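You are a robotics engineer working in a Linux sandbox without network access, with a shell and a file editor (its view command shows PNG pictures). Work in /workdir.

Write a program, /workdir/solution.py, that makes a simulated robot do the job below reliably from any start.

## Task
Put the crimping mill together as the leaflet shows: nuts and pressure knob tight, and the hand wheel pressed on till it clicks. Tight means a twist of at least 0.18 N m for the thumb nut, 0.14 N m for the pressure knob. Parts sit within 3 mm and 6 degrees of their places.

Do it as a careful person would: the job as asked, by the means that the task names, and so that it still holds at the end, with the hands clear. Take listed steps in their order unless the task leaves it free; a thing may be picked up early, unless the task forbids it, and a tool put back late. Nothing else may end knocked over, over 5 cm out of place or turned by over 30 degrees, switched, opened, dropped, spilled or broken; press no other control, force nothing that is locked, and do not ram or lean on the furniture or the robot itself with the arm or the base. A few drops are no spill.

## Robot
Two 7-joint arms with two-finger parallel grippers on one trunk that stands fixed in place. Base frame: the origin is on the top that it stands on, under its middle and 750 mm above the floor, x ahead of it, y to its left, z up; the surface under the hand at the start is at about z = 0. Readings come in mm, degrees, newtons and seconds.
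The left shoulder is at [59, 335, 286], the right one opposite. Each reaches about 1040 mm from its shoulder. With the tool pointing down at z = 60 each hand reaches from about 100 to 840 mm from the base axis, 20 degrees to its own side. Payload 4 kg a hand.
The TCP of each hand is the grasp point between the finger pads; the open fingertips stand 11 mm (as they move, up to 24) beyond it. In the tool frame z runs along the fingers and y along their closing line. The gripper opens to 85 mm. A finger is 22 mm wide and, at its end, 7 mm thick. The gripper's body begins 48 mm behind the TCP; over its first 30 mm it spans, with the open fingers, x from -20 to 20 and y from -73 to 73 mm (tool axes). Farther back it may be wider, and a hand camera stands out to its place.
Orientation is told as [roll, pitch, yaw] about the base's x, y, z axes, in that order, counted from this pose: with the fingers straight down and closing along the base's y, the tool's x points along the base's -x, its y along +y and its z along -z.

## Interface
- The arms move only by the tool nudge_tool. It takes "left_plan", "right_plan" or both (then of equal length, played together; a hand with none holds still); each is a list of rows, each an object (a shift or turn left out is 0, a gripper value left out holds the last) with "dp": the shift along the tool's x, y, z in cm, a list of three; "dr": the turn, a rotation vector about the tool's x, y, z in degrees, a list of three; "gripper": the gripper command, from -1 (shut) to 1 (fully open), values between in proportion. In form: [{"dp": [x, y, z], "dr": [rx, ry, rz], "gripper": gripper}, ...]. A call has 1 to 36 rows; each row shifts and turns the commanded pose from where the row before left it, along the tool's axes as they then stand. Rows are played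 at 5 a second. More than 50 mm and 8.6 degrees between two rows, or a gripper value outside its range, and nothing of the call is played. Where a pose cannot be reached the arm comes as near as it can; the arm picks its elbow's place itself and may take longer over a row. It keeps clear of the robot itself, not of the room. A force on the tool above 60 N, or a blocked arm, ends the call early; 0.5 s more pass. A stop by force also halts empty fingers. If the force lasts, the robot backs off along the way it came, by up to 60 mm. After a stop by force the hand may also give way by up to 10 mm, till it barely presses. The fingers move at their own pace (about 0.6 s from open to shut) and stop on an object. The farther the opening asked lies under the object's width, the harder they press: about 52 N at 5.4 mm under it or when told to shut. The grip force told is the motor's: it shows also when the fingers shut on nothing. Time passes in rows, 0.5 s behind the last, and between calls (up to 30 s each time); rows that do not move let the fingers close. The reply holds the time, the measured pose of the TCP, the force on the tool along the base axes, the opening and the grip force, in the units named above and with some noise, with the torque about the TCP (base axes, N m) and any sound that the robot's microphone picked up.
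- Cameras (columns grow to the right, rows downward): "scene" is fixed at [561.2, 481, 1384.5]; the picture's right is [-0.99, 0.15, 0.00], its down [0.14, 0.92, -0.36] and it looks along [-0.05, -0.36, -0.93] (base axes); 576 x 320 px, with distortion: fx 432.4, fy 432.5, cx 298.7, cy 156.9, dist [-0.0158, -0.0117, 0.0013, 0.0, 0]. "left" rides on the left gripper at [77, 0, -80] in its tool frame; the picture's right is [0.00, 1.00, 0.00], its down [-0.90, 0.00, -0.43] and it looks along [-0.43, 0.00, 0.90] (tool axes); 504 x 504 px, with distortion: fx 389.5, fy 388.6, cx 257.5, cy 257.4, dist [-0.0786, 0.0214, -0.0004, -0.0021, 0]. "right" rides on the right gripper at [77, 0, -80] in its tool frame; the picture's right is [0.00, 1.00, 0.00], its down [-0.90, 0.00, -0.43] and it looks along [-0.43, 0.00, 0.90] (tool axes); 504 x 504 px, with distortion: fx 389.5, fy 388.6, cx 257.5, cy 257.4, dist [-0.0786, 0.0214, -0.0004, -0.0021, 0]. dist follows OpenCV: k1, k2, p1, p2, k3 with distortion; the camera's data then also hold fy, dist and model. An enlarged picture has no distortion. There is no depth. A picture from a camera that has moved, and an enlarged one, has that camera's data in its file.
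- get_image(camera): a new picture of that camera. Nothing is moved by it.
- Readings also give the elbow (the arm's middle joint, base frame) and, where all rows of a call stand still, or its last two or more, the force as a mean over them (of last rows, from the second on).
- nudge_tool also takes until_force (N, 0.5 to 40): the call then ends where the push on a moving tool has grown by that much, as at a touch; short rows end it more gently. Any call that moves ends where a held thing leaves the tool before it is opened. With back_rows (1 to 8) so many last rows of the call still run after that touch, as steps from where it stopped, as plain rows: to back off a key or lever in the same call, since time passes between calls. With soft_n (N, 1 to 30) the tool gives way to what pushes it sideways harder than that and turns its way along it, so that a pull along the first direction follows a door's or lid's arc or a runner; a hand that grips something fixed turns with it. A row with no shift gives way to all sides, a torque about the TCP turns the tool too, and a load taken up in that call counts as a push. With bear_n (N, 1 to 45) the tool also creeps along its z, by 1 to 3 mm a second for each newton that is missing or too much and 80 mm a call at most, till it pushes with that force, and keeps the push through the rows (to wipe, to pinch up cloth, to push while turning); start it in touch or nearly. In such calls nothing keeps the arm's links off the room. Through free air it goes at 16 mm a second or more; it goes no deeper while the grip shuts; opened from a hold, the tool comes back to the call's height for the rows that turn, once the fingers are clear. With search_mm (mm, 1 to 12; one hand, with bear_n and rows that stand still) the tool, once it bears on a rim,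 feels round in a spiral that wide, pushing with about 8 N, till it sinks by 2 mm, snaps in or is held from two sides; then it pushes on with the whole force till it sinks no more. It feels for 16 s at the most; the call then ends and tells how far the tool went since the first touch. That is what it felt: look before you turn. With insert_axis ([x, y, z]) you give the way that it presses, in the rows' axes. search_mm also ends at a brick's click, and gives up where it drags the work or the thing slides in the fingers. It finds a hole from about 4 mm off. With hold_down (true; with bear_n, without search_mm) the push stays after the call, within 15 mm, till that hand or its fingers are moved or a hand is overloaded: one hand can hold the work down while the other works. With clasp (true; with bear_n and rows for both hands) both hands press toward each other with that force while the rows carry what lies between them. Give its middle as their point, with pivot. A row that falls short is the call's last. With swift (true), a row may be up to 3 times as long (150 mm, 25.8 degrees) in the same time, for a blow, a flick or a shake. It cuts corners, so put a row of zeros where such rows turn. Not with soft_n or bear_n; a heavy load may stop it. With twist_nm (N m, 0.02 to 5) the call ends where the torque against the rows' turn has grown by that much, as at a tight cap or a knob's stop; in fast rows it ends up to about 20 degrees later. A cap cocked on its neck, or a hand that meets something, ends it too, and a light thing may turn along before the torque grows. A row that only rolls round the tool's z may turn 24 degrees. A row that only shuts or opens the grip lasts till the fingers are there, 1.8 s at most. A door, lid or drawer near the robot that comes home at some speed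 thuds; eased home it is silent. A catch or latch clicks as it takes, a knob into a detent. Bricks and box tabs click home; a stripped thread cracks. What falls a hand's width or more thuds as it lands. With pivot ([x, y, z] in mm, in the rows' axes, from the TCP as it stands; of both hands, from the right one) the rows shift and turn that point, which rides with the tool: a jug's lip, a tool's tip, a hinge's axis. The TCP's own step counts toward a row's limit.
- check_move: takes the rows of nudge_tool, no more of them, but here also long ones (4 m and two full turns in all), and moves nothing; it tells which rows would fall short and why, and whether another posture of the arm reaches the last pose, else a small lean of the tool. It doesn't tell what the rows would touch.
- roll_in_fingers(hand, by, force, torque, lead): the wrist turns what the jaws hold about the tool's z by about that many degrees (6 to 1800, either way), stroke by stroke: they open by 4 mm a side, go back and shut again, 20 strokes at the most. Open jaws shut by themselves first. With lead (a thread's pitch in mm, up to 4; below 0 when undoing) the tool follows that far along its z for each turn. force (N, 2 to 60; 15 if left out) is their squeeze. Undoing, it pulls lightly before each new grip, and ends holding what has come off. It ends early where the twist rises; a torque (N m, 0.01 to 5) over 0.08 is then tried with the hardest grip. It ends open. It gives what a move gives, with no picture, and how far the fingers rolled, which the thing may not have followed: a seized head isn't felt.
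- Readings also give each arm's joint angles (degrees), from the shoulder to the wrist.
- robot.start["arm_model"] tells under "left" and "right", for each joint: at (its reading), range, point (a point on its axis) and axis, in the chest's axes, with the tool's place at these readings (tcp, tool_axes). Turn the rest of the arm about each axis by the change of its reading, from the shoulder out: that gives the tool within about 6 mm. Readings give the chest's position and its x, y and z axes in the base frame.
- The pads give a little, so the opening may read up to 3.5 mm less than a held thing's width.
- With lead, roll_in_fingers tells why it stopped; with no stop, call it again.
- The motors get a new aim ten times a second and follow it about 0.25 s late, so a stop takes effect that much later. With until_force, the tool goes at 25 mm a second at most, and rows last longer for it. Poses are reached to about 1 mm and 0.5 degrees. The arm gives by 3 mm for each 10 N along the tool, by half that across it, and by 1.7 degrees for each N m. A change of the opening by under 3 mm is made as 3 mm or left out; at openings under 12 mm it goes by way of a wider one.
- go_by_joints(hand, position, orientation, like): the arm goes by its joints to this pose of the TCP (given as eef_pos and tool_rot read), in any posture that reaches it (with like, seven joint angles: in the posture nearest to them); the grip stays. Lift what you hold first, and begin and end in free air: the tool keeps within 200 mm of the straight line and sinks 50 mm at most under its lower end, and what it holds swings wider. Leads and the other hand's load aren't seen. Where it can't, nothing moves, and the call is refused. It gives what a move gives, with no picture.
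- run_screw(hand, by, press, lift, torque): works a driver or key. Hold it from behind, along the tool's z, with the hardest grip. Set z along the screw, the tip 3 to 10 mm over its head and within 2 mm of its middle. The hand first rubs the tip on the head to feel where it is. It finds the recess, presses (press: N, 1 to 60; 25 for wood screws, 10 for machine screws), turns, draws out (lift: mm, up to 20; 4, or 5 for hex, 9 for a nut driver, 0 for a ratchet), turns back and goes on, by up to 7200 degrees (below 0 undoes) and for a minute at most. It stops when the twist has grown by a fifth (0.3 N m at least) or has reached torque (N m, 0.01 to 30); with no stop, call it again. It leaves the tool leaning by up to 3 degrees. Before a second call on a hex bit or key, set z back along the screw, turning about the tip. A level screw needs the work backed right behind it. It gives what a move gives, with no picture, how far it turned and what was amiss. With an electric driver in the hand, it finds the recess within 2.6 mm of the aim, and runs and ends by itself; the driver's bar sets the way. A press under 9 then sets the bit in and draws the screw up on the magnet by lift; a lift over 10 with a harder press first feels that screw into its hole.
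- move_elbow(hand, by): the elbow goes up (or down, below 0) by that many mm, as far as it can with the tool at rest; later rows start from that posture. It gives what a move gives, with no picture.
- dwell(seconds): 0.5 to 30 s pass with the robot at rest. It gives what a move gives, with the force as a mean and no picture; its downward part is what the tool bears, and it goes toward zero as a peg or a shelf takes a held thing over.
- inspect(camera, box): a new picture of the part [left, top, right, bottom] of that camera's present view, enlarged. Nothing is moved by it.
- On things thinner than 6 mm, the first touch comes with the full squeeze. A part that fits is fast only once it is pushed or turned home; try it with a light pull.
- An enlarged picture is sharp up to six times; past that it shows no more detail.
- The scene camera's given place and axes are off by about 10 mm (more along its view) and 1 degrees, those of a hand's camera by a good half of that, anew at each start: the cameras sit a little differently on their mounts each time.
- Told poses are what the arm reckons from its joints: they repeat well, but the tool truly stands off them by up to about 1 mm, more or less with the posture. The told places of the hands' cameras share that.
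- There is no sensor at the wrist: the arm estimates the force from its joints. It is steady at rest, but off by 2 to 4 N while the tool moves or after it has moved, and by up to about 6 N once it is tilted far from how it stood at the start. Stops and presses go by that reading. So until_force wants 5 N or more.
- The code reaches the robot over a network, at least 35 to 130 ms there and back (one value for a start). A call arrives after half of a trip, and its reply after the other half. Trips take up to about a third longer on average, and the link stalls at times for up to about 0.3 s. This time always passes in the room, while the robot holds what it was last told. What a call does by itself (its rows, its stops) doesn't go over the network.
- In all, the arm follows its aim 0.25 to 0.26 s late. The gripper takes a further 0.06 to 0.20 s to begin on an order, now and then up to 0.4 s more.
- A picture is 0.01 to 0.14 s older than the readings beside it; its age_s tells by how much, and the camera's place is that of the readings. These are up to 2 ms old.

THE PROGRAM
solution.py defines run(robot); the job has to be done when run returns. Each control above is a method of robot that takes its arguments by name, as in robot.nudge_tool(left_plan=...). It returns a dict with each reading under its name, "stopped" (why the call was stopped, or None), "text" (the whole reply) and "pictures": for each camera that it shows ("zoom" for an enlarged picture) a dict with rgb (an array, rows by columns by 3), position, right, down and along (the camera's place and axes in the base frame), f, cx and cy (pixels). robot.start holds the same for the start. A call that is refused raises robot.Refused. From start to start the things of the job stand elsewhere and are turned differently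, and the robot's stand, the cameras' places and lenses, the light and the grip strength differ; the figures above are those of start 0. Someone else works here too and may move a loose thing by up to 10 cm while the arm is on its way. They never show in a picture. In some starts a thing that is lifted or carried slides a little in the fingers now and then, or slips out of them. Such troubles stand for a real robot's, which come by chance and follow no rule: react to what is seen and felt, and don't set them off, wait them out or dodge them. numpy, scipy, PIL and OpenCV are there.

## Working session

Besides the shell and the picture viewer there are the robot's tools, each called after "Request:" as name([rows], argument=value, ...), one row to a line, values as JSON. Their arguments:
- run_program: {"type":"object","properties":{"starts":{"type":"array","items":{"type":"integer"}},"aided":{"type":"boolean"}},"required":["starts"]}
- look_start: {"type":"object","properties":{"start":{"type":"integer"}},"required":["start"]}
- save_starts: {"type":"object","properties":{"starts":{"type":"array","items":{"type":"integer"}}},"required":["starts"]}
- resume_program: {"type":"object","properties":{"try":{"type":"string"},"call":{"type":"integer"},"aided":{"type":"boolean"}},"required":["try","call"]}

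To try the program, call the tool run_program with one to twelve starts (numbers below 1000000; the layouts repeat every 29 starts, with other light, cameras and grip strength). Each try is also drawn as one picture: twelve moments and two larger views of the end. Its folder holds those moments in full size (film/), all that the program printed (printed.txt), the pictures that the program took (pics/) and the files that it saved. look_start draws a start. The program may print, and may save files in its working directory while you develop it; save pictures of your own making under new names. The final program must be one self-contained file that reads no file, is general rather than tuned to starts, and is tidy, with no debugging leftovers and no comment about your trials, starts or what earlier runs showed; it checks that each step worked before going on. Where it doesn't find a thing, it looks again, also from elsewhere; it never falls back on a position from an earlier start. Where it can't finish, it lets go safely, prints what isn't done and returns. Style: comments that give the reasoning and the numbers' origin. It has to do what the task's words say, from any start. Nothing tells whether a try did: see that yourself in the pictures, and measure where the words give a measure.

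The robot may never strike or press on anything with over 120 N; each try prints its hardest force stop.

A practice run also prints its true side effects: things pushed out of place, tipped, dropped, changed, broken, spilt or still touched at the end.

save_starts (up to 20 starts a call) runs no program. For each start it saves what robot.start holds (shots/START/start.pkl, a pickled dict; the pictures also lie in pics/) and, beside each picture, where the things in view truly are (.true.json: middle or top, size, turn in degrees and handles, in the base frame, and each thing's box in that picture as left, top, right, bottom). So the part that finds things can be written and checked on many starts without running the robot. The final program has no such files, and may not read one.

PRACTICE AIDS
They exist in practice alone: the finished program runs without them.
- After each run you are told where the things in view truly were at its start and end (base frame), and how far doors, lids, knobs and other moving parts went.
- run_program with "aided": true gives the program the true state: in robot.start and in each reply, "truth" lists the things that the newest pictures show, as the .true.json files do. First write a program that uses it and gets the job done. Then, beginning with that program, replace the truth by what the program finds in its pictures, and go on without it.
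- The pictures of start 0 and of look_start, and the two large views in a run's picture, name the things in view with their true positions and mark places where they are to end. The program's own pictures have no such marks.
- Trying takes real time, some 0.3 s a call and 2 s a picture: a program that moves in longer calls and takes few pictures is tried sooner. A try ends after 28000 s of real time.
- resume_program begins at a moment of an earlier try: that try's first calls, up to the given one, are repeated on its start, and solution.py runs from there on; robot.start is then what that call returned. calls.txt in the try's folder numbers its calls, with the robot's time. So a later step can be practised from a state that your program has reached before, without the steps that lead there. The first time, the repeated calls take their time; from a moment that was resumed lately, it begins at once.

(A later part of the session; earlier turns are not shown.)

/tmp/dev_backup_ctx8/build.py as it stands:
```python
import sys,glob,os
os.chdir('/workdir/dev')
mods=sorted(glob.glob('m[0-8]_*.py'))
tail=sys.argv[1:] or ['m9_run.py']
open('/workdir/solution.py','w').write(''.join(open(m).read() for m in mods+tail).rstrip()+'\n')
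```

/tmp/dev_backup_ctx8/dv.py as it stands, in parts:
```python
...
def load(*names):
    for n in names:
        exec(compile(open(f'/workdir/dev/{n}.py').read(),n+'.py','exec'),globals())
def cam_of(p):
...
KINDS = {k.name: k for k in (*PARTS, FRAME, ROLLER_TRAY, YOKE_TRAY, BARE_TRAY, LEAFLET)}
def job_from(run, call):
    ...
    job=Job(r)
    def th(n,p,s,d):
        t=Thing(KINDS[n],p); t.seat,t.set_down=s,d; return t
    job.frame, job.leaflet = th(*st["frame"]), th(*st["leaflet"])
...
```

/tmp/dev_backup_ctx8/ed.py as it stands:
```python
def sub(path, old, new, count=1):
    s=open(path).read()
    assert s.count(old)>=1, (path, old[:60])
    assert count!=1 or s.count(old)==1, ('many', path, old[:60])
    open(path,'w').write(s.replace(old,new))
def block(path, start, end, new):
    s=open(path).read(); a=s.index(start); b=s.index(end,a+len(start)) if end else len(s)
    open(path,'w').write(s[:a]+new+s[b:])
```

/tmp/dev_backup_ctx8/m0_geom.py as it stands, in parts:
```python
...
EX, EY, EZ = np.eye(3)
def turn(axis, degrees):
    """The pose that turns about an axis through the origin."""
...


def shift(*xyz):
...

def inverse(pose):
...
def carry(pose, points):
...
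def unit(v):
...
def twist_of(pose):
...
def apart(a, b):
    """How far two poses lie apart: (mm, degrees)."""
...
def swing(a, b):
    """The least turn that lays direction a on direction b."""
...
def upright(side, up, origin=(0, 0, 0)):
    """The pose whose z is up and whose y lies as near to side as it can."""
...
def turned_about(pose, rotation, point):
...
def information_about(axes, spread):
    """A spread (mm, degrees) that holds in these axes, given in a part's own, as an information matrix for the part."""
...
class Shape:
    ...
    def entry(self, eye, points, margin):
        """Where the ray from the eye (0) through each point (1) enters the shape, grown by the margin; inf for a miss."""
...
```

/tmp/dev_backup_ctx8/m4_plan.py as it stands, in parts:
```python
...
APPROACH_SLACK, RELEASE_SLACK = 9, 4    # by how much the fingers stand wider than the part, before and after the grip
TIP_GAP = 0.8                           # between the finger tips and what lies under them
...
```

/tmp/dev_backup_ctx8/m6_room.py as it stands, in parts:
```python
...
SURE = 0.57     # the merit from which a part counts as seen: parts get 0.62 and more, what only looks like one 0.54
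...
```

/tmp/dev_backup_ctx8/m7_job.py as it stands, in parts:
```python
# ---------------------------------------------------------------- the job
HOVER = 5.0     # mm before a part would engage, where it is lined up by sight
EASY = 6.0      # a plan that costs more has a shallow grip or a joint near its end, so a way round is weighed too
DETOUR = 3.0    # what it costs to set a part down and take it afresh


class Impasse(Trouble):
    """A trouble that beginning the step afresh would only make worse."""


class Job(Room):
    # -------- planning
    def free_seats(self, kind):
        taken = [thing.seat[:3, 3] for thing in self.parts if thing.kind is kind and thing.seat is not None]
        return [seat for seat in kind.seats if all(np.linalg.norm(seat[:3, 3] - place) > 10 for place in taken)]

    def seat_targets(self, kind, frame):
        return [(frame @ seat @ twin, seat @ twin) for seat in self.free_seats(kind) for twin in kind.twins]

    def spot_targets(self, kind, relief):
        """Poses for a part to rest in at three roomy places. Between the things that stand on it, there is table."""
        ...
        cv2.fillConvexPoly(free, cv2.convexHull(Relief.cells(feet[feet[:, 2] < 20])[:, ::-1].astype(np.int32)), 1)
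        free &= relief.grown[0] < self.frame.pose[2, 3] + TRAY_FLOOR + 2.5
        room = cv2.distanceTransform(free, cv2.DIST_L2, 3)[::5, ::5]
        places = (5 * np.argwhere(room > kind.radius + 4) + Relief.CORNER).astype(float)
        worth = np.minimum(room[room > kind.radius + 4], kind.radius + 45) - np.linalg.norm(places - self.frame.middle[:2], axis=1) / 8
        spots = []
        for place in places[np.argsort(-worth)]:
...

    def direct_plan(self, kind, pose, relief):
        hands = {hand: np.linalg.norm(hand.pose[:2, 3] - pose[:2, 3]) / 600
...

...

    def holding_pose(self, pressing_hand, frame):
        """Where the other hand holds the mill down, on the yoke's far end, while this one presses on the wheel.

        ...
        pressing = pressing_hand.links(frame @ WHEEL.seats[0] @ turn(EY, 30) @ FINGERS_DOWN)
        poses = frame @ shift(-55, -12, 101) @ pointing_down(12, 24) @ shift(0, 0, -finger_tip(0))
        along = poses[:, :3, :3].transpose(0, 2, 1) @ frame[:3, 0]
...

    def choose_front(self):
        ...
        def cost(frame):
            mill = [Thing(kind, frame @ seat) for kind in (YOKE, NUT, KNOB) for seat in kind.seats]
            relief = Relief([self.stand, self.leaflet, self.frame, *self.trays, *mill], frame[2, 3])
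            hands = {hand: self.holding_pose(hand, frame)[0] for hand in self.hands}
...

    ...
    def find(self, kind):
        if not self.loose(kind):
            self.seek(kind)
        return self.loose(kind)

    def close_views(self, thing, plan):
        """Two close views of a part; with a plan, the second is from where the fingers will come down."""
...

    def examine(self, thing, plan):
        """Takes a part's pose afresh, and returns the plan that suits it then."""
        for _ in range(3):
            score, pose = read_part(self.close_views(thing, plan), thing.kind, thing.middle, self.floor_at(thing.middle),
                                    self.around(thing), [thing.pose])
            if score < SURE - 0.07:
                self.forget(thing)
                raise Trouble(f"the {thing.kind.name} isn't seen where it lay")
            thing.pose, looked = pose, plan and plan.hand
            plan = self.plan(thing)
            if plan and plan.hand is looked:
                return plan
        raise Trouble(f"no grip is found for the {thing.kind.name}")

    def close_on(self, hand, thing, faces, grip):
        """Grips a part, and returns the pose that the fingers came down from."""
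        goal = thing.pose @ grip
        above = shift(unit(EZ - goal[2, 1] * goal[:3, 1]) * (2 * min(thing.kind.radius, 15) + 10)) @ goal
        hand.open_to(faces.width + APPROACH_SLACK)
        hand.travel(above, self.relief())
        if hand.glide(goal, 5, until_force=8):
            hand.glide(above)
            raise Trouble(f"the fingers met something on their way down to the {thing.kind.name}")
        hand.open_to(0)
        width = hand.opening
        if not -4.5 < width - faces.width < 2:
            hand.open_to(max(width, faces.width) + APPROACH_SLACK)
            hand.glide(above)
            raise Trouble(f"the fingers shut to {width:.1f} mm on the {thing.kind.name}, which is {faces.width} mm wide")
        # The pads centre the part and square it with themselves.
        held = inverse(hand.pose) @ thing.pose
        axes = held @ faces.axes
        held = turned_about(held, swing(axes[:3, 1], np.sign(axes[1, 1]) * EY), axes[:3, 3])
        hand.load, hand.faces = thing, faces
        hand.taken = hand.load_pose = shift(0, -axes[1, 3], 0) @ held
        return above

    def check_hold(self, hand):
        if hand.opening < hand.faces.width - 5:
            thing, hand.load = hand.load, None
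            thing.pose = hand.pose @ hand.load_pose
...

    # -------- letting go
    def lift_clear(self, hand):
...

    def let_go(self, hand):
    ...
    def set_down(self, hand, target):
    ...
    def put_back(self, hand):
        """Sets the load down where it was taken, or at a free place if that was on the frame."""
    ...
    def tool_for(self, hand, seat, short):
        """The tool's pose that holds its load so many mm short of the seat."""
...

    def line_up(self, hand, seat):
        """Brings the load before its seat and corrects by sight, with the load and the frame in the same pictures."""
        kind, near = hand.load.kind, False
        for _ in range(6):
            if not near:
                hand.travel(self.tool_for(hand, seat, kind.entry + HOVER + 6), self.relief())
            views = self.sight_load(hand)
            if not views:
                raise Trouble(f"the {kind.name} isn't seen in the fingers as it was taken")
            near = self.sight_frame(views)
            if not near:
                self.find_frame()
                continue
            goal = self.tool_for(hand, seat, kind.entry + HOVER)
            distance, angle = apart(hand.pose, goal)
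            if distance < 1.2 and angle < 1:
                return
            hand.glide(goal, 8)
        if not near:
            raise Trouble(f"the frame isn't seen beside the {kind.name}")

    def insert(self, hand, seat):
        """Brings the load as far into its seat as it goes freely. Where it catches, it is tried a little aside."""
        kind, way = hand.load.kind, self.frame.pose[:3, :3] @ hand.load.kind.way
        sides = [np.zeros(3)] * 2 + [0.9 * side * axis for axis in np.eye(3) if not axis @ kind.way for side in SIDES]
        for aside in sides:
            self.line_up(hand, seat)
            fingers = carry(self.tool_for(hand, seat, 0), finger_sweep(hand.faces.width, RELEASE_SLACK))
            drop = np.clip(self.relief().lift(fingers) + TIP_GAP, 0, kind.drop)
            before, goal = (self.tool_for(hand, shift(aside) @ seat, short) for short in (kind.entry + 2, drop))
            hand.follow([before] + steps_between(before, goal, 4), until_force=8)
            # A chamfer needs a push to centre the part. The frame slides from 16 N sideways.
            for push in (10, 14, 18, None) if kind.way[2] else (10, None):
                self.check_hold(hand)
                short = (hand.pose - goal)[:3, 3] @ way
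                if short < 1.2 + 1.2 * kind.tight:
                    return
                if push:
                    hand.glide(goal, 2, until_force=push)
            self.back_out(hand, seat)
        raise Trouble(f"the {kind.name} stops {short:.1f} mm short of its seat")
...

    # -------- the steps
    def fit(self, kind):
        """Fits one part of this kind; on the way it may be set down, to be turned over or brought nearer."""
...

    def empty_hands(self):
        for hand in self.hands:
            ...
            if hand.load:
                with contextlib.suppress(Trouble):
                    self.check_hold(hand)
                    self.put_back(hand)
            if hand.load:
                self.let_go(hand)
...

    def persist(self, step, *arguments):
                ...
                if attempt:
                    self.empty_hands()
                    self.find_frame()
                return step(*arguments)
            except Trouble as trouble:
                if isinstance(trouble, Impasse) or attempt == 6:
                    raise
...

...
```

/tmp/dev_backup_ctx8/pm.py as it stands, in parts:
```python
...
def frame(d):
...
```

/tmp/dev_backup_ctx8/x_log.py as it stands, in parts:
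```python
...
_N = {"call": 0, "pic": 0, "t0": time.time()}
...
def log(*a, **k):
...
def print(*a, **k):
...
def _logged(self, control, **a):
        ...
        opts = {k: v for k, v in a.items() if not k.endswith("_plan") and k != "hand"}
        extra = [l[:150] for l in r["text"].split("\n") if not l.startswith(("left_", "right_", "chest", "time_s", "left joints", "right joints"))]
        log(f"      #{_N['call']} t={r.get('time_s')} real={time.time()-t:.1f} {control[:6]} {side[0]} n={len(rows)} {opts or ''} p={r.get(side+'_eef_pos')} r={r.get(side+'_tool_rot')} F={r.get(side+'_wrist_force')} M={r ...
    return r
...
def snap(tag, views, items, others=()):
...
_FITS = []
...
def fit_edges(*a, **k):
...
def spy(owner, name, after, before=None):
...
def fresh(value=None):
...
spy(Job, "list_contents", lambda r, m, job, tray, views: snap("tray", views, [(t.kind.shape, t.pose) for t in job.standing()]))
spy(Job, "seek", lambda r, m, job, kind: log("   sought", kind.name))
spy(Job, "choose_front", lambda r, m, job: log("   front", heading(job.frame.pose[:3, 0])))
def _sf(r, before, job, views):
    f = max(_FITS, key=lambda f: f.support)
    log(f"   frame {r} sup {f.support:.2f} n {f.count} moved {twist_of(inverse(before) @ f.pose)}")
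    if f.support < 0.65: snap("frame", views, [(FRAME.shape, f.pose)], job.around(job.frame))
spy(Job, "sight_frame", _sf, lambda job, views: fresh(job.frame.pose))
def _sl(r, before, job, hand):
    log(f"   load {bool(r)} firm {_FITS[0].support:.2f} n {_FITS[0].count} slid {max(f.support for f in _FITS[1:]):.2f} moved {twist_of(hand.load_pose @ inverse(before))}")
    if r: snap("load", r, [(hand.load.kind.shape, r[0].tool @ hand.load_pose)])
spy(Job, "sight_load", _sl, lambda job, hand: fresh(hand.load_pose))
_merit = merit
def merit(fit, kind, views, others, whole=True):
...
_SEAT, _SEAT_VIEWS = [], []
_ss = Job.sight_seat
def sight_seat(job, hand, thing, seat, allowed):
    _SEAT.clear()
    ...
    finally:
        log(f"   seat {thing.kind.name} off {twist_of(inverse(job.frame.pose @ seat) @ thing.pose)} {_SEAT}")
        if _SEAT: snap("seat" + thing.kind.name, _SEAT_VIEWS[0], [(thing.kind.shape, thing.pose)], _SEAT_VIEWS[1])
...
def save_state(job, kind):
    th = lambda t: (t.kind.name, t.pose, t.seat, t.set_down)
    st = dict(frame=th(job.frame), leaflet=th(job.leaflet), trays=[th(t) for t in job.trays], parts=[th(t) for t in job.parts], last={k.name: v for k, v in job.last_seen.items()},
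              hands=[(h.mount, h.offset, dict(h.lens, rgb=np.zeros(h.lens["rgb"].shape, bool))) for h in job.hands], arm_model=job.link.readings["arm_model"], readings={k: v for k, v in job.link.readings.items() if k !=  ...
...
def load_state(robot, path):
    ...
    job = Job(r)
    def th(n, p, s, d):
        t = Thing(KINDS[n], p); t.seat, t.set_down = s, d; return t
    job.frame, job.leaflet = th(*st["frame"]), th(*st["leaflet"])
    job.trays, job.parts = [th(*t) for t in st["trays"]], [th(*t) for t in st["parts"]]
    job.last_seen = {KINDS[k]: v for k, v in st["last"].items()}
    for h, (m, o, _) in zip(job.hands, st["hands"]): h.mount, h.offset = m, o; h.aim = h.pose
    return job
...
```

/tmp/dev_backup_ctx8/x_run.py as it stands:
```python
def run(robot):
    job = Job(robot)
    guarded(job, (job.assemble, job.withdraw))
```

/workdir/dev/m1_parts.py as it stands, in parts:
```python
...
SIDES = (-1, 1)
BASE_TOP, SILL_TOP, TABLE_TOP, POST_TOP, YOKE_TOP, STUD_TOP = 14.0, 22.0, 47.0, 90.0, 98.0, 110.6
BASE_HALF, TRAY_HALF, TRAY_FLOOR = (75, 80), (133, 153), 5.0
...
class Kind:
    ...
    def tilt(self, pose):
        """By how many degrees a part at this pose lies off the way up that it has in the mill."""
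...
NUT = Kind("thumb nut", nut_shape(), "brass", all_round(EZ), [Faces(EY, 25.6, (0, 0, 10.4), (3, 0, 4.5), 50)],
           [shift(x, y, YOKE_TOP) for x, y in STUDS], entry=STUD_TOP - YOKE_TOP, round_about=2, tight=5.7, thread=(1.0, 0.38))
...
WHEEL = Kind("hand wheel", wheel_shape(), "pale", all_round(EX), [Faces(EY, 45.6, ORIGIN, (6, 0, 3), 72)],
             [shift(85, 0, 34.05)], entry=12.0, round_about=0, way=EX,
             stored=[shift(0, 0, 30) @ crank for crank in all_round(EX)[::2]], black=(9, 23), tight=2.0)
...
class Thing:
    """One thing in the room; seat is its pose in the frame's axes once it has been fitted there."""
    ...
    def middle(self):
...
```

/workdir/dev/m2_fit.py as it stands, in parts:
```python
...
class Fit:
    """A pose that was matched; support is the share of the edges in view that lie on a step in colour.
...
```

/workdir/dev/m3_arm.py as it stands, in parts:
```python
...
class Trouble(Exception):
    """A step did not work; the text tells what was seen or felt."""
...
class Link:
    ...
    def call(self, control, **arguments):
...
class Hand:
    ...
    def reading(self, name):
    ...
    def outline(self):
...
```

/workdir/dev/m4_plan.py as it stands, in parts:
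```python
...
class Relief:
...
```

```bash
cd /workdir; grep -n "" runs/024_start3/log.txt | tail -32 | cut -c1-230; sed -n 540,566p runs/027_start3/log.txt | cut -c1-200; grep -B12 "inserted" runs/027_start3/log.txt | grep -E "nudge_" | awk '{print}' | grep -oE "F=\[[^]]*\] .* w=[0-9.]+" | sed -E 's/M=\[[^]]*\]//' | awk '{printf "%s %s; ", $3, $4}' | cut -c1-1200
```

```text
1:   #340 t=482.6 real=6.6 nudge_ l n=1  p=[270.9, 581.4, 345.2] r=[-0.1, 0.0, -130.0] F=[-0.1, 1.1, -0.5] M=[-0.2, -0.11, 0.13] w=5.2 g=0.1  
2:   #341 t=489.1 real=25.8 nudge_ l n=29  p=[555.4, -58.5, 128.6] r=[0.0, -10.1, -112.2] F=[0.1, 2.4, 0.7] M=[-0.3, -0.03, 0.06] w=5.2 g=0.0  
3:   #342 t=492.0 real=17.5 nudge_ l n=12 {'bear_n': 28, 'hold_down': True} p=[557.3, -60.9, 122.6] r=[0.5, -9.8, -112.2] F=[-5.1, 9.3, 26.6] M=[0.03, 0.0, 0.14] w=4.8 g=2.2  
4:   #343 t=493.2 real=7.8 nudge_ r n=3  p=[521.0, -205.1, 52.5] r=[30.3, -8.5, 62.7] F=[-2.3, -7.4, 0.4] M=[-0.03, 0.34, 0.17] w=42.8 g=50.5  
5:   #344 t=494.4 real=8.5 nudge_ r n=3  p=[521.2, -204.7, 52.5] r=[30.4, -8.1, 62.7] F=[-3.9, -12.1, 0.9] M=[-0.07, 0.47, 0.31] w=42.8 g=50.7  
6:   #345 t=495.6 real=8.8 nudge_ r n=3  p=[521.4, -204.2, 52.5] r=[30.4, -7.7, 62.6] F=[-5.6, -15.6, 0.6] M=[-0.31, 0.53, 0.41] w=42.8 g=50.7  
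7:   #346 t=496.7 real=8.7 nudge_ r n=3  p=[521.6, -202.9, 52.3] r=[30.5, -7.5, 62.9] F=[-9.3, -20.7, 2.5] M=[-0.15, 0.49, 0.44] w=42.8 g=50.4  ['heard: snap']
8:   #347 t=497.9 real=7.7 nudge_ r n=3  p=[522.0, -202.7, 52.2] r=[30.6, -7.1, 62.9] F=[-13.2, -25.7, 4.4] M=[-0.21, 0.5, 0.44] w=42.8 g=50.5  
9:   #348 t=499.1 real=7.4 nudge_ r n=3  p=[522.5, -202.3, 52.2] r=[30.5, -6.6, 63.3] F=[-15.8, -26.1, 5.5] M=[-0.2, 0.67, 0.46] w=42.8 g=50.1  
10:   #349 t=500.3 real=7.5 nudge_ r n=3  p=[522.8, -201.5, 52.0] r=[30.4, -6.2, 63.7] F=[-16.4, -26.3, 7.6] M=[-0.3, 0.75, 0.47] w=42.8 g=50.3  
11:   #350 t=501.5 real=8.4 nudge_ r n=3  p=[521.7, -201.5, 52.2] r=[30.3, -7.8, 62.6] F=[-2.8, -7.8, 0.0] M=[-0.47, 0.44, 0.24] w=42.8 g=50.0  
12:   #351 t=502.6 real=7.4 nudge_ r n=3  p=[521.8, -201.7, 52.2] r=[30.2, -8.2, 62.5] F=[-0.2, -1.1, -1.6] M=[-0.43, 0.37, 0.14] w=42.4 g=49.7  
13:   #352 t=503.9 real=6.6 nudge_ r n=1  p=[522.3, -200.7, 53.4] r=[30.0, -9.0, 62.6] F=[1.8, 1.3, -0.2] M=[-0.05, 0.4, 0.13] w=59.2 g=0.1  
14:   #353 t=505.1 real=3.4 nudge_ l n=3  p=[557.1, -55.1, 149.2] r=[0.1, -10.0, -112.6] F=[0.2, 1.3, -0.4] M=[-0.16, -0.09, 0.15] w=5.2 g=0.0  
      #508 t=1251.1 real=2.2 nudge_ l n=2  p=[495.4, -212.3, 47.2] r=[-30.0, -8.0, 72.3] F=[-1.0, 1.5, -2.3] M=[-0.38, -0.44, 0.12] w=46.0 g=50.2 
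   load True firm 0.66 n 442 slid 0.65 moved [-0.04  0.03  0.02 -0.02  0.17 -0.01]
   frame True sup 0.88 n 68 moved [-0.04  0.2  -0.08  0.    0.    0.06]
      #511 t=1254.0 real=6.0 nudge_ l n=6 {'until_force': 8} p=[501.5, -196.7, 47.5] r=[-30.0, -8.0, 72.3] F=[-1.3, 0.0, -1.2] M=[-0.41, -0.24, -0.06] w=46.0 g=50.6 
   inserted [ 0.39 -0.04 -0.65 -0.15 -0.19 -0.15]
      #512 t=1255.6 real=7.1 nudge_ r n=1  p=[419.8, -596.2, 365.8] r=[0.1, 0.0, 144.1] F=[1.8, -0.2, -0.6] M=[0.13, 0.31, -0.19] w=6.7 g=0.0 
      #513 t=1260.6 real=20.1 nudge_ r n=22  p=[556.3, -58.2, 128.3] r=[0.0, -12.0, -113.0] F=[0.1, -0.9, -0.5] M=[0.17, 0.03, -0.11] w=6.7 g=0.0 
      #514 t=1263.7 real=18.1 nudge_ r n=12 {'bear_n': 28, 'hold_down': True} p=[557.2, -59.2, 123.9] r=[0.5, -10.8, -113.1] F=[1.6, -0.9, -0.1] M=[0.26, 0.25, -0.08] w=5.7 g=0.2 ['stops so far: 1, th
      #515 t=1264.8 real=7.3 nudge_ l n=3  p=[501.4, -196.2, 47.6] r=[-30.0, -7.9, 72.1] F=[-2.3, -2.6, -1.2] M=[-0.44, -0.25, -0.08] w=46.0 g=50.5 ['stops so far: 1, the hardest at 60 N']
      #516 t=1266.0 real=9.1 nudge_ l n=3  p=[500.7, -196.1, 48.3] r=[-30.1, -7.6, 71.8] F=[-3.2, -6.1, -2.0] M=[-0.37, -0.34, 0.0] w=46.0 g=50.6 ['stops so far: 1, the hardest at 60 N']
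      #517 t=1267.2 real=8.7 nudge_ l n=3  p=[500.7, -195.8, 48.5] r=[-30.1, -7.3, 71.5] F=[-4.1, -9.6, -2.5] M=[-0.43, -0.32, -0.02] w=46.0 g=50.9 ['stops so far: 1, the hardest at 60 N']
      #518 t=1268.4 real=8.8 nudge_ l n=3  p=[500.8, -195.2, 48.8] r=[-30.1, -7.0, 71.3] F=[-4.0, -12.7, -3.8] M=[-0.49, -0.46, -0.22] w=46.0 g=50.5 ['stops so far: 1, the hardest at 60 N']
      #519 t=1269.6 real=9.6 nudge_ l n=3  p=[500.4, -193.7, 48.8] r=[-30.1, -6.8, 71.0] F=[-6.4, -14.0, -3.5] M=[-0.55, -0.37, -0.13] w=46.0 g=50.6 ['stops so far: 1, the hardest at 60 N']
      #520 t=1270.8 real=9.7 nudge_ l n=3  p=[501.1, -190.1, 48.7] r=[-30.1, -6.8, 70.9] F=[-7.4, -14.1, -3.5] M=[-0.51, -0.29, -0.13] w=46.0 g=50.9 ['stops so far: 1, the hardest at 60 N']
      #521 t=1271.9 real=9.1 nudge_ l n=3  p=[506.9, -180.3, 48.2] r=[-30.0, -7.3, 71.5] F=[-4.9, -7.5, -2.2] M=[-0.6, -0.36, -0.11] w=46.0 g=50.5 ['stops so far: 1, the hardest at 60 N']
      #522 t=1273.1 real=8.2 nudge_ l n=3  p=[506.7, -180.0, 48.5] r=[-30.1, -7.1, 71.3] F=[-5.9, -10.5, -2.5] M=[-0.64, -0.24, -0.16] w=46.0 g=50.3 ['stops so far: 1, the hardest at 60 N']
      #523 t=1274.3 real=9.3 nudge_ l n=3  p=[506.3, -179.6, 48.9] r=[-30.1, -6.7, 71.0] F=[-6.6, -15.0, -3.8] M=[-0.64, -0.38, -0.01] w=46.0 g=50.1 ['stops so far: 1, the hardest at 60 N']
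      #524 t=1275.4 real=9.3 nudge_ l n=3  p=[507.2, -180.3, 47.8] r=[-30.0, -7.4, 71.6] F=[-4.1, -7.3, -2.3] M=[-0.4, -0.49, -0.17] w=46.0 g=50.1 ['stops so far: 1, the hardest at 60 N']
      #525 t=1276.6 real=7.9 nudge_ l n=3  p=[508.0, -181.0, 47.9] r=[-30.0, -7.7, 71.9] F=[-2.0, -2.5, -2.6] M=[-0.55, -0.34, -0.07] w=46.0 g=49.8 ['stops so far: 1, the hardest at 60 N']
      #526 t=1277.8 real=7.2 nudge_ l n=3  p=[508.3, -181.2, 47.6] r=[-30.1, -7.8, 72.1] F=[-1.2, -1.2, -2.0] M=[-0.5, -0.36, -0.18] w=46.0 g=50.8 ['stops so far: 1, the hardest at 60 N']
      #527 t=1279.4 real=6.8 nudge_ r n=5  p=[557.1, -59.7, 174.3] r=[0.5, -10.9, -113.1] F=[1.8, 0.0, -1.1] M=[0.17, 0.32, -0.26] w=5.7 g=0.0 ['stops so far: 1, the hardest at 60 N']
      #528 t=1284.2 real=22.4 nudge_ r n=21  p=[419.5, -596.2, 365.3] r=[0.1, 0.2, 143.8] F=[2.1, -2.2, -0.4] M=[0.49, 0.4, -0.08] w=5.7 g=0.2 ['stops so far: 1, the hardest at 60 N']
      #529 t=1285.1 real=3.6 move_e r n=0 {'by': 300} p=[419.7, -595.7, 365.4] r=[0.2, 0.2, 143.9] F=[2.1, -2.1, -0.5] M=[0.5, 0.4, -0.09] w=5.7 g=0.0 ['right hand out of reach, approached as far as t
      #530 t=1287.5 real=5.3 nudge_ l n=9  p=[493.6, -216.3, 46.9] r=[-30.0, -8.0, 72.3] F=[-0.2, 1.4, -1.8] M=[-0.25, -0.22, 0.08] w=45.6 g=50.8 ['stops so far: 1, the hardest at 60 N']
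!! Trying again: the hand wheel doesn't click.
      #531 t=1295.2 real=10.3 nudge_ l n=35  p=[422.3, 271.8, 75.6] r=[-4.3, -9.6, -89.7] F=[0.6, 1.2, -1.4] M=[-0.18, 0.13, 0.14] w=45.6 g=50.2 ['stops so far: 1, the hardest at 60 N']
   load True firm 0.65 n 445 slid 0.65 moved [ 0.39 -0.1   0.07 -0.13 -1.34  0.18]
0.1] w=59.2; -0.2] w=59.2; 0.7] w=59.2; 0.5] w=50.0; -0.3] w=50.0; -1.1] w=50.0; -0.6] w=50.0; -0.5] w=50.0; -0.9] w=59.2; -0.1] w=59.2; -0.2] w=59.2; 3.0] w=50.0; -0.5] w=50.0; -0.1] w=50.0; 0.4] w=50.0; 0.1] w=50.0; -0.5] w=17.2; 0.2] w=17.2; -0.1] w=17.2; 0.2] w=8.0; -0.5] w=8.0; -1.2] w=8.0; -1.6] w=8.0; -1.1] w=8.0; -1.1] w=16.8; -0.5] w=16.8; -0.3] w=16.8; -0.5] w=8.0; 0.9] w=8.0; -0.1] w=8.0; -1.5] w=8.0; -0.2] w=8.0; 1.0] w=27.9; 1.8] w=27.9; -0.1] w=27.9; 1.6] w=18.9; 0.0] w=18.9; -1.1] w=18.9; -1.4] w=18.9; -0.1] w=18.9; -0.5] w=27.5; -1.7] w=27.5; 0.8] w=27.5; 1.5] w=18.9; -2.2] w=18.9; -0.2] w=18.9; -0.2] w=18.9; -2.3] w=18.9; -0.1] w=36.3; -0.8] w=36.3; -0.8] w=36.3; 0.9] w=26.9; -2.3] w=26.9; -1.9] w=26.9; -1.6] w=26.9; -1.1] w=26.9; -0.9] w=27.5; 0.3] w=27.5; 1.2] w=27.5; 1.3] w=18.9; 0.2] w=18.9; 1.1] w=18.9; -0.1] w=18.9; -0.7] w=18.9; -0.2] w=27.9; 0.1] w=27.9; 0.2] w=27.9; 0.3] w=18.9; -0.9] w=18.9; -1.5] w=18.9; -1.3] w=18.9; 1.2] w=18.9; 1.0] w=36.8; 1.4] w=36.8; 0.4] w=36.8; 0.7] w=26.5; -1.6] w=26.5; -2.9] w=26.5; -2.2] w=26.5; -1.4] w=26.5; -0.4] w=27.5; -0.1] w=27.5; -0.5] w=27.5; -0.2] w=18.9; -1.2] w=18.9; -0.6] w=18.9; 1.0] w=18.9; -0.8] w=18.9; 0.2] w=1
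```

```bash
cd /workdir/dev; cat > /tmp/e3.py <<'E'
import sys; sys.path.insert(0,'/workdir/dev')
from ed import *
p='m7_job.py'
block(p,'HOVER = ','    def seat_targets(','''HOVER = 5.0     # mm before a part would engage, where it is lined up by sight
SEATED = 2.4    # mm within which a part has to be seen at its seat: the task's 3 less what sight may be off by
EASY = 6.0      # a plan that costs more has a shallow grip or a joint near its end, so a way round is weighed too
DETOUR = 3.0    # what it costs to set a part down and take it afresh
MISHAP = 1.5    # what it adds to a hand's or a grip's cost that it has gone wrong, so that another is tried


class Job(Room):
    def __init__(self, robot):
        super().__init__(robot)
        self.mishaps = []       # the hand and the tool's pose of each grip that went wrong with the part now due

    # -------- planning
    def free_seats(self, kind):
        taken = [thing.seat[:3, 3] for thing in self.fitted() if thing.kind is kind]
        return [seat for seat in kind.seats if all(np.linalg.norm(seat[:3, 3] - place) > 10 for place in taken)]

''')
sub(p,'free &= relief.grown[0] < self.frame.pose[2, 3] + TRAY_FLOOR + 2.5','free &= relief.grown[0] < TRAY_FLOOR + 2.5')
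sub(p,'''        worth = np.minimum(room[room > kind.radius + 4], kind.radius + 45) - np.linalg.norm(places - self.frame.middle[:2], axis=1) / 8
''','''        from_frame = np.linalg.norm(places - self.frame.middle[:2], axis=1)
        worth = np.minimum(room[room > kind.radius + 4], kind.radius + 45) - from_frame / 8
''')
block(p,'    def direct_plan(','    def holding_pose(','''    def choices(self, kind, pose, relief):
        """The grips on a part, and what each hand costs in itself."""
        grips = [(faces, grip, cost + MISHAP * sum(apart(pose @ grip, tool)[1] < 25 for _, tool in self.mishaps))
                 for faces, grip, cost in grips_on(kind, pose, relief)]
        return grips, {hand: MISHAP * sum(hand is other for other, _ in self.mishaps) for hand in self.hands}

    def direct_plan(self, kind, pose, relief):
        grips, hands = self.choices(kind, pose, relief)
        for hand in hands:
            hands[hand] += np.linalg.norm(hand.pose[:2, 3] - pose[:2, 3]) / 600
            hands[hand] += self.holding_pose(hand, self.frame.pose)[0] if kind is WHEEL else 0
        return cheapest(plans_for(kind, pose, grips, self.seat_targets(kind, self.frame.pose), hands, relief))

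    def plan(self, thing):
        """How to bring a part to its seat, or else to a place from where that is easier; None if there is no way."""
        kind, pose, relief = thing.kind, self.grounded(thing.kind, thing.pose), self.relief(thing)
        best = self.direct_plan(kind, pose, relief)
        # What could roll away or topple is set down only if nothing else will do.
        if best and (best.cost < EASY + 4 * thing.set_down or kind.round_about is not None and kind is not NUT):
            return best
        grips, hands = self.choices(kind, pose, relief)
        hands = {hand: cost + DETOUR for hand, cost in hands.items()}
        ways = [cheapest(plans_for(kind, pose, grips, [target], hands, relief)) for target in self.spot_targets(kind, relief)]
        for plan in sorted(filter(None, ways), key=lambda plan: plan.cost):
            if best and plan.cost > best.cost:
                break
            sequel = self.direct_plan(kind, plan.target, relief)
            # With no way on from there, the part must at least come nearer to upright, or once lie more freely.
            if sequel or kind.tilt(plan.target) < kind.tilt(pose) + (-20 if thing.set_down else 20):
                plan.cost += sequel.cost if sequel else 20 + kind.tilt(plan.target) / 10
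                best = plan if not best or plan.cost < best.cost else best
        return best

''')
sub(p,'frame @ shift(-55, -12, 101) @','frame @ shift(-55, -15, YOKE_TOP + 3) @')
sub(p,'''[self.stand, self.leaflet, self.frame, *self.trays, *mill], frame[2, 3])''','''[self.stand, self.leaflet, self.frame, *self.trays, *mill])''')
sub(p,'''        if not self.loose(kind):
            self.seek(kind)
''','''        if self.missing(kind):
            self.seek(kind)
''')
block(p,'    def examine(','    # -------- letting go','''    def examine(self, thing, plan):
        """Takes a part's pose afresh, and returns the plan that suits it then."""
        for _ in range(3):
            score, pose = read_part(self.close_views(thing, plan), thing.kind, thing.middle, self.floor_at(thing.middle),
                                    self.around(thing), [thing.pose])
            if score < SURE - 0.07:
                thing.lost = True
                raise Trouble(f"the {thing.kind.name} isn't seen where it lay")
            # Where sight and floor disagree, the higher one is believed, so that the finger tips touch nothing.
            thing.pose, looked = max(pose, self.grounded(thing.kind, pose), key=lambda pose: pose[2, 3]), plan and plan.hand
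            plan = self.plan(thing)
            if plan and plan.hand is looked:
                return plan
        raise Trouble(f"no grip is found for the {thing.kind.name}")

    def close_on(self, hand, thing, faces, grip):
        """Grips a part, and returns the pose that the fingers came down from."""
        goal = thing.pose @ grip
        above = shift(unit(EZ - goal[2, 1] * goal[:3, 1]) * (2 * min(thing.kind.radius, 15) + 10)) @ goal
        hand.open_to(faces.width + APPROACH_SLACK)
        hand.travel(above, self.relief())
        if hand.glide(goal, 5, until_force=8):
            if apart(hand.pose, goal)[0] > 3:
                hand.glide(above)
                raise Trouble(f"the fingers met something on their way down to the {thing.kind.name}")
            hand.glide(shift(0, 0, TIP_GAP) @ hand.aim)
        hand.open_to(0)
        width = hand.opening
        if not -4.5 < width - faces.width < 2:
            hand.open_to(max(width, faces.width) + APPROACH_SLACK)
            hand.glide(above)
            raise Trouble(f"the fingers shut to {width:.1f} mm on the {thing.kind.name}, which is {faces.width} mm wide")
        # The pads centre the part and square it with themselves.
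        held = inverse(hand.pose) @ thing.pose
        axes = held @ faces.axes
        held = turned_about(held, swing(axes[:3, 1], np.sign(axes[1, 1]) * EY), axes[:3, 3])
        hand.load, hand.faces = thing, faces
        hand.taken = hand.load_pose = shift(0, -axes[1, 3], 0) @ held
        return above

    def take(self, thing, plan):
        """Grips a part and lifts it. One that doesn't come along under 14 N, twice the heaviest one's weight, is left."""
        hand, seat = plan.hand, self.seat_under(thing)
        above = self.close_on(hand, thing, plan.faces, plan.grip)
        if hand.glide(above, 8, until_force=14) if seat is None else self.back_out(hand, seat):
            self.let_go(hand)
            raise Trouble(f"the {thing.kind.name} doesn't come free")

    def match_load(self, hand):
        """New views of the part in the fingers, its Fit in the tool's axes, and whether that means that it has slid."""
        thing, shape = hand.load, hand.load.kind.shape
        views = [hand.look(carry(hand.pose @ hand.load_pose, shape.middle), 2 * shape.radius + 25), hand.look()]
        tool, pads = views[0].tool, inverse(hand.taken)
        pads[:3, 3] = hand.faces.axes[:3, 3]
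        others, expected = self.around(thing, tool @ hand.load_pose), tool @ hand.taken
        # The pads leave it free only to slide and turn between them, and it does so only now and then.
        firm = information_about(pads, (0.4, 0.3, 0.6, 0.5, 1.0, 0.5))
        free = information_about(pads, (1.5, 0.3, 5.0, 0.5, 10.0, 0.5))
        best = fit_edges(shape, tool @ hand.load_pose, views, 3, firm, others, expected)
        slides = itertools.product((0, 3, 6), (0, -8, 8, -18, 18)) if best.support < 0.85 else [(0, 0)]
        starts = [shift(0, 0, -down) @ expected @ pads @ turn(EY, angle) @ inverse(pads) for down, angle in slides]
        other = max((fit_edges(shape, start, views, 3, free, others, expected) for start in starts), key=lambda fit: fit.support)
        slid = other.support > max(best.support + 0.08, 0.45)
        best = other if slid else best
        return views, Fit(inverse(tool) @ best.pose, best.support), slid

    def sight_load(self, hand):
        """Takes afresh how the part sits in the fingers. Returns the views, or None if they don't show the part."""
        views, fit, slid = self.match_load(hand)
        if slid or fit.support < 0.4:
            # Edges behind the part can pass for its own, so it is matched once more against another background.
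            here = hand.aim
            hand.glide(shift(0, 0, 14) @ here, 7)
            views, fit, slid = self.match_load(hand)
            hand.glide(here, 7)
        if fit.support < 0.4:
            return None
        hand.load_pose, hand.taken = fit.pose, fit.pose if slid else hand.taken
        return views

''')
block(p,'    def line_up(','    # -------- the steps','''    def line_up(self, hand, seat):
        """Brings the load before its seat and corrects by sight, with the load and the frame in the same pictures."""
        kind, near = hand.load.kind, False
        # The frame may have been moved, so it is looked at before the load goes down beside its posts.
        hover = self.tool_for(hand, seat, kind.entry + HOVER + 6)
        rise = STUD_TOP + 10 - carry(hover, hand.outline())[:, 2].min()
        if rise > 25 and apart(hand.pose, hover)[0] > 20 and np.isfinite(hand.strain(shift(0, 0, rise) @ hover)):
            hand.travel(shift(0, 0, rise) @ hover, self.relief())
            if not self.sight_frame([hand.look()]):
                self.find_frame()
        for _ in range(6):
            if not near:
                hand.travel(self.tool_for(hand, seat, kind.entry + HOVER + 6), self.relief())
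            views = self.sight_load(hand)
            if not views:
                raise Trouble(f"the {kind.name} isn't seen in the fingers as it was taken")
            near = self.sight_frame(views)
            if not near:
                self.find_frame()
                continue
            goal = self.tool_for(hand, seat, kind.entry + HOVER)
            distance, angle = apart(hand.pose, goal)
            if distance < 1.2 and angle < 1:
                return
            hand.glide(goal, 8)
        if not near:
            raise Trouble(f"the frame isn't seen beside the {kind.name}")

    def insert(self, hand, seat):
        """Brings the load as far into its seat as it goes freely. Where it catches, it is tried a little aside."""
        kind, way = hand.load.kind, self.frame.pose[:3, :3] @ hand.load.kind.way
        sides = [np.zeros(3)] * 2 + [0.9 * side * axis for axis in np.eye(3) if not axis @ kind.way for side in SIDES]
        for aside in sides:
            self.line_up(hand, seat)
            fingers = carry(self.tool_for(hand, seat, 0), finger_sweep(hand.faces.width, RELEASE_SLACK))
            drop = np.clip(self.relief().lift(fingers) + TIP_GAP, 0, kind.drop)
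            before, goal = (self.tool_for(hand, shift(aside) @ seat, short) for short in (kind.entry + 2, drop))
            hand.follow([before] + steps_between(before, goal, 4), until_force=8)
            # A chamfer needs a push to centre the part. The frame slides from 16 N sideways.
            for push in (10, 14, 18) if kind.way[2] else (10,):
                if (hand.pose - goal)[:3, 3] @ way > 1.2 + 1.2 * kind.tight:
                    hand.glide(goal, 2, until_force=push)
            # A part that has slid in the fingers unseen is home a little sooner; sight tells once it is let go.
            short = (hand.pose - goal)[:3, 3] @ way
            if short < max(3.0, 1.2 + 1.2 * kind.tight):
                return
            self.back_out(hand, seat)
        raise Trouble(f"the {kind.name} stops {short:.1f} mm short of its seat")

    def back_out(self, hand, seat):
        """Draws the load off its seat; returns why the robot stopped, or None."""
        goal = self.tool_for(hand, seat, hand.load.kind.entry + HOVER + 6)
        return hand.glide(goal, 5, until_force=11 if hand.load.kind is WHEEL else 14)

    def seat_under(self, thing):
        """The free seat that a part lies in or right before, turned as the part is; None if there is none."""
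        kind, targets = thing.kind, self.seat_targets(thing.kind, self.frame.pose)
        for target, seat in sorted(targets, key=lambda entry: apart(entry[0], thing.pose)[1]):
            off = (thing.middle - carry(target, kind.middle)) @ self.frame.pose[:3, :3]
            if -8 < off @ kind.way < kind.entry + 30 and np.linalg.norm(np.cross(off, kind.way)) < 10:
                return seat
        return None

    def sight_seat(self, hand, thing, seat, allowed=SEATED):
        """Whether a part that was let go at its seat sits within the allowed mm of it; its pose is taken afresh."""
        kind, views = thing.kind, []
        for _ in range(3):
            if views:   # posts hide what lies between them, except from the outer side
                outward = unit(self.frame.pose[:3, :2] @ seat[:2, 3])
                self.go_over(hand, carry(self.frame.pose @ seat, kind.middle), 200, -0.8 * outward - EZ, views[-1])
            thing.pose, thing.lost = self.frame.pose @ seat, False
            views += [hand.look(), hand.look(thing.middle, 2 * kind.radius + 25)]
            if not self.sight_frame(views[-2:]):
                self.find_frame()
                views = [hand.look()]
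            home, others = self.frame.pose @ seat, self.around(thing)
            fits = [fit_edges(kind.shape, shift(0, 0, height) @ home, views, 3, (0.7, 0.7, 1.5, 3, 3, 1.5), others)
                    for height in np.arange(0, kind.entry + 4, 3)]
            merits = np.array([merit(fit, kind, views, others, whole=False) * (fit.count > 40) for fit in fits])
            # From above a height shows only faintly, so of two that match about as well the lower one is believed.
            best = np.argmax(merits - 0.015 * np.array([min(apart(home, fit.pose)[0], 6) for fit in fits]))
            thing.pose, (distance, angle) = fits[best].pose, apart(home, fits[best].pose)
            if merits[best] > SURE and distance < allowed and angle < 4:
                return True
        thing.lost = merits[best] < SURE - 0.07
        return False

    # -------- threads and the wheel
    def take_along_axis(self, thing, seat):
        """Grips a nut or knob that stands on its thread so that the wrist can turn it; returns the hand."""
        home = self.frame.pose @ seat
        thing.pose = shift(0, 0, np.clip(thing.pose[2, 3] - home[2, 3], 0, thing.kind.tight)) @ home
        grips, hands = self.choices(thing.kind, thing.pose, self.relief(thing))
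        options = [(cost + extra + hand.strain(thing.pose @ grip) + np.linalg.norm(hand.pose[:3, 3] - thing.middle) / 400,
                    hand, faces, grip) for faces, grip, cost in grips for hand, extra in hands.items()
                   if hand.can_screw(thing.pose @ grip)]
        if not options:
            raise Trouble(f"no grip is found that can turn the {thing.kind.name}")
        _, hand, faces, grip = min(options, key=lambda option: option[0])
        self.make_way_for(hand)
        hand.travel(shift(0, 0, 45) @ thing.pose @ grip, self.relief())
        before = self.frame.pose
        self.sight_frame([hand.look()])
        thing.pose = self.frame.pose @ inverse(before) @ thing.pose
        self.close_on(hand, thing, faces, grip)
        return hand

    def turn_down(self, hand, seat):
        """Turns the nut or knob in the fingers down its thread; returns whether the twist rose to what it is to get."""
        kind, (pitch, twist) = hand.load.kind, hand.load.kind.thread
        place, lowest = hand.pose[:3, 3], self.tool_for(hand, seat, 0)[2, 3]
        # The first half turn is made in one grip and under a light push, so that the thread takes.
        hand.nudge([{}] * 4 + [{"dr": [0, 0, 20]}] * 8, bear_n=6, twist_nm=twist)
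        for turns in np.arange(1.5, kind.tight / pitch + 4):
            stopped = self.link.call("roll_in_fingers", hand=hand.side, by=360, force=15, torque=twist, lead=pitch)["stopped"]
            hand.aim = hand.pose
            if stopped:
                return "rose to the torque" in stopped
            # Each stroke begins where the last one ended, so the tool creeps off the axis unless it is set back.
            hand.glide(upright(hand.aim[:3, 1], -EZ, (*place[:2], max(place[2] - turns * pitch, lowest))), 4, until_force=8)
        return False

    def screw_down(self, thing, seat):
        """Makes a nut or knob tight that stands on its thread. From here on it is never lifted: the mill would come too."""
        hand = next((hand for hand in self.hands if hand.load), None)
        if hand and (not hand.can_screw(hand.pose) or np.linalg.norm(hand.load_pose[:2, 3]) > 1.2):
            self.let_go(hand)
        for _ in range(5):
            try:
                hand = hand if hand and hand.load else self.take_along_axis(thing, seat)
                try:
                    tight = self.turn_down(hand, seat)
                finally:
                    self.let_go(hand)
                if self.sight_seat(hand, thing, seat, 2.0) and tight:
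                    return
            except Trouble as trouble:
                print(f"Trying again: {trouble}.")
            if thing.lost:
                raise Trouble(f"the {thing.kind.name} isn't seen on its thread")
        raise Impasse(f"the {thing.kind.name} doesn't come tight on its seat")

    def hold_down(self, holder, pose):
        """Presses on the yoke with 25 N, which lets the mill take 35 N sideways instead of 16."""
        holder.open_to(6)
        holder.travel(shift(0, 0, 8) @ pose, self.relief())
        holder.glide(shift(0, 0, -6) @ pose, 3, until_force=6)
        for _ in range(10):
            lacking = 25 - holder.reading("wrist_force")[2]
            if lacking < 3:
                return
            if holder.push(-min(0.25 * lacking, 3) * EZ)["stopped"]:
                break
        raise Trouble("the mill can't be held down")

    def press_on(self, hand, seat):
        """Presses the wheel till it clicks. That takes more than the mill's friction, so the other hand holds it down."""
        holder, way = self.other(hand), self.frame.pose[:3, 0]
        try:
            self.hold_down(holder, self.holding_pose(hand, self.frame.pose)[1])
            for _ in range(10):     # each push adds about 5 N
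                gave_way = (self.tool_for(hand, seat, 0) - hand.pose)[:3, 3] @ way > 5
                if "snap" in self.link.sounds or gave_way or hand.push(-4 * way)["stopped"]:
                    break
        finally:
            hand.ease(way)
            holder.ease(EZ)
            holder.glide(shift(0, 0, 50) @ holder.aim, 15)
            holder.go_home(self.relief())

    def fit_wheel(self, hand, seat):
        self.link.sounds.clear()
        for _ in range(2):
            self.insert(hand, seat)
            try:
                if "snap" not in self.link.sounds:
                    self.press_on(hand, seat)
            except Trouble as trouble:
                print(f"Trying again: {trouble}.")
            if not hand.load:
                break
            # With no click it is drawn off again, unless it proves to be fast.
            if "snap" in self.link.sounds or self.back_out(hand, seat):
                self.let_go(hand)
                return
        raise Trouble("the hand wheel doesn't click")

''')
block(p,'    def fit(self, kind):','    def empty_hands(','''    def found_at_seat(self, kind):
        """A part that was let go or slipped out over its seat may be in it, or stand on its thread: (thing, seat)."""
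        for thing in self.loose(kind) + self.lost(kind)[-1:] * bool(self.missing(kind)):
            seat = self.seat_under(thing)
            if seat is not None and kind is not WHEEL:
                hand = self.hand_for(thing.middle)
                self.go_over(hand, thing.middle, 200)
                if self.sight_seat(hand, thing, seat, kind.entry if kind.thread else SEATED):
                    return thing, seat
        return None

    def bring(self, kind):
        """Brings a part into its seat: (thing, seat). On the way it may be set down, to be turned over or come nearer."""
        for _ in range(5):
            thing, plan = min(((thing, self.plan(thing)) for thing in self.find(kind)),
                              key=lambda entry: entry[1].cost if entry[1] else np.inf)
            lay = thing.pose
            try:
                plan = self.examine(thing, plan)
                self.take(thing, plan)
                if plan.seat is not None:
                    self.put_in(plan.hand, plan.seat)
                    return thing, plan.seat
                self.set_down(plan.hand, plan.target)
                thing.set_down = True
            except Trouble:
                self.mishaps += [(plan.hand, lay @ plan.grip)] if plan else []
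                raise
        raise Trouble(f"the {kind.name} doesn't come to lie so that it can be fitted")

    def put_in(self, hand, seat):
        thing = hand.load
        if thing.kind is WHEEL:
            self.fit_wheel(hand, seat)
            return
        self.insert(hand, seat)
        if not thing.kind.thread:
            self.let_go(hand)
            if not self.sight_seat(hand, thing, seat):
                raise Trouble(f"the {thing.kind.name} isn't seen in its seat")

    def fit(self, kind):
        thing, seat = self.found_at_seat(kind) or self.bring(kind)
        if kind.thread:
            self.screw_down(thing, seat)
        thing.seat, thing.pose, self.mishaps = seat, self.frame.pose @ seat, []

''')
sub(p,'''                with contextlib.suppress(Trouble):
                    self.check_hold(hand)
                    self.put_back(hand)
''','''                with contextlib.suppress(Trouble):
                    self.put_back(hand)
''')
sub(p,'''                    self.empty_hands()
                    self.find_frame()
''','''                    self.empty_hands()
                    for hand in self.hands * (attempt > 1):     # a second trouble may come from an arm's posture
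                        hand.go_home(self.relief())
                    self.find_frame()
''')
p='x_log.py'
sub(p,'''g={r.get(side+'_grip_force')} {extra or ''}")''','''g={r.get(side+'_grip_force')} {extra or ''}" + (f" j={[round(v) for v in r[side+'_joint angles']]}" if len(rows) > 9 else ""))''')
sub(p,'''if not l.startswith(("left_", "right_", "chest", "time_s", "left joints", "right joints"))]''','''if not l.startswith(("left_", "right_", "chest", "time_s", "left joints", "right joints", "stops so far"))]
        if any("leant" in l or "limit" in l or "heard" in l or "blocked" in l for l in extra): log(f"   NOTE #{_N['call']} {side} F={r.get(side+'_wrist_force')}", extra)''')
block(p,'def _sl(','_merit = merit','''def _sl(r, before, job, hand):
    log(f"   load firm {_FITS[0].support:.2f} n {_FITS[0].count} slid {max(f.support for f in _FITS[1:]):.2f} {'SLID' if r[2] else ''} moved {twist_of(r[1].pose @ inverse(before))}")
    snap("load", r[0], [(hand.load.kind.shape, r[0][0].tool @ r[1].pose)])
spy(Job, "match_load", _sl, lambda job, hand: fresh(hand.load_pose))
''')
sub(p,'def sight_seat(job, hand, thing, seat, allowed):','def sight_seat(job, hand, thing, seat, allowed=SEATED):')
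sub(p,"{_SEAT}\")","{len(_SEAT)} {sorted(_SEAT[-int((thing.kind.entry+4)/3+1):], reverse=True)[:3]}\")")
sub(p,'th = lambda t: (t.kind.name, t.pose, t.seat, t.set_down)','th = lambda t: (t.kind.name, t.pose, t.seat, t.set_down, t.lost)')
sub(p," last={k.name: v for k, v in job.last_seen.items()},","")
sub(p,'''    def th(n, p, s, d):
        t = Thing(KINDS[n], p); t.seat, t.set_down = s, d; return t''','''    def th(n, p, s, d, l=False):
        t = Thing(KINDS[n], p); t.seat, t.set_down, t.lost = s, d, l; return t''')
sub(p,'''    job.last_seen = {KINDS[k]: v for k, v in st["last"].items()}
''','')
sub(p,'''    f = max(_FITS, key=lambda f: f.support)
    log(f"   frame {r}''','''    f = max(_FITS[::-1], key=lambda f: (f.pose is job.frame.pose, f.support))
    log(f"   frame {r}''')
sub(p,'''spy(Job, "seek",''','''spy(Job, "turn_down", lambda r, m, job, hand, seat: log("   turned", r, twist_of(inverse(job.frame.pose @ seat) @ hand.pose @ hand.load_pose)))
spy(Job, "seek",''')
p='dv.py'
sub(p,'''    def th(n,p,s,d):
        t=Thing(KINDS[n],p); t.seat,t.set_down=s,d; return t''','''    def th(n,p,s,d,l=False):
        t=Thing(KINDS[n],p); t.seat,t.set_down,t.lost=s,d,l; return t''')
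E
python3 /tmp/e3.py; python3 build.py x_log.py x_run.py; cd /tmp && python3 -c "
import sys; sys.path.insert(0,'/workdir'); import solution" && echo compiled; cd /workdir; grep -n "check_hold\|forget\|last_seen" dev/m*.py; python3 - <<'E'
import re
# weights: force z after lifting rollers
for f in ('027_start3','027_start19'):
    cur=None
    for l in open(f'/workdir/runs/{f}/log.txt'):
        if l.startswith('=='): cur=l.split(' at ')[0]; n=0
        m=re.search(r'F=\[(.*?)\].* g=([\d.]+)',l)
        if m and cur and float(m[2])>30 and ('roller' in cur or 'yoke' in cur) and n<3: print(f,cur,m[1]); n+=1
E
```

```text
compiled
027_start3 == lower roller 1.7, -1.8, 0.9
027_start3 == lower roller 1.9, -0.2, -2.3
027_start3 == lower roller 3.0, -1.6, -1.9
027_start3 == upper roller 1.4, 0.6, 0.7
027_start3 == upper roller 1.5, -0.6, -1.6
027_start3 == upper roller 1.4, -2.7, -2.9
027_start3 == yoke 1.2, -0.6, 0.7
027_start3 == yoke 1.2, -1.0, -2.3
027_start3 == yoke -1.0, -0.1, -3.1
```

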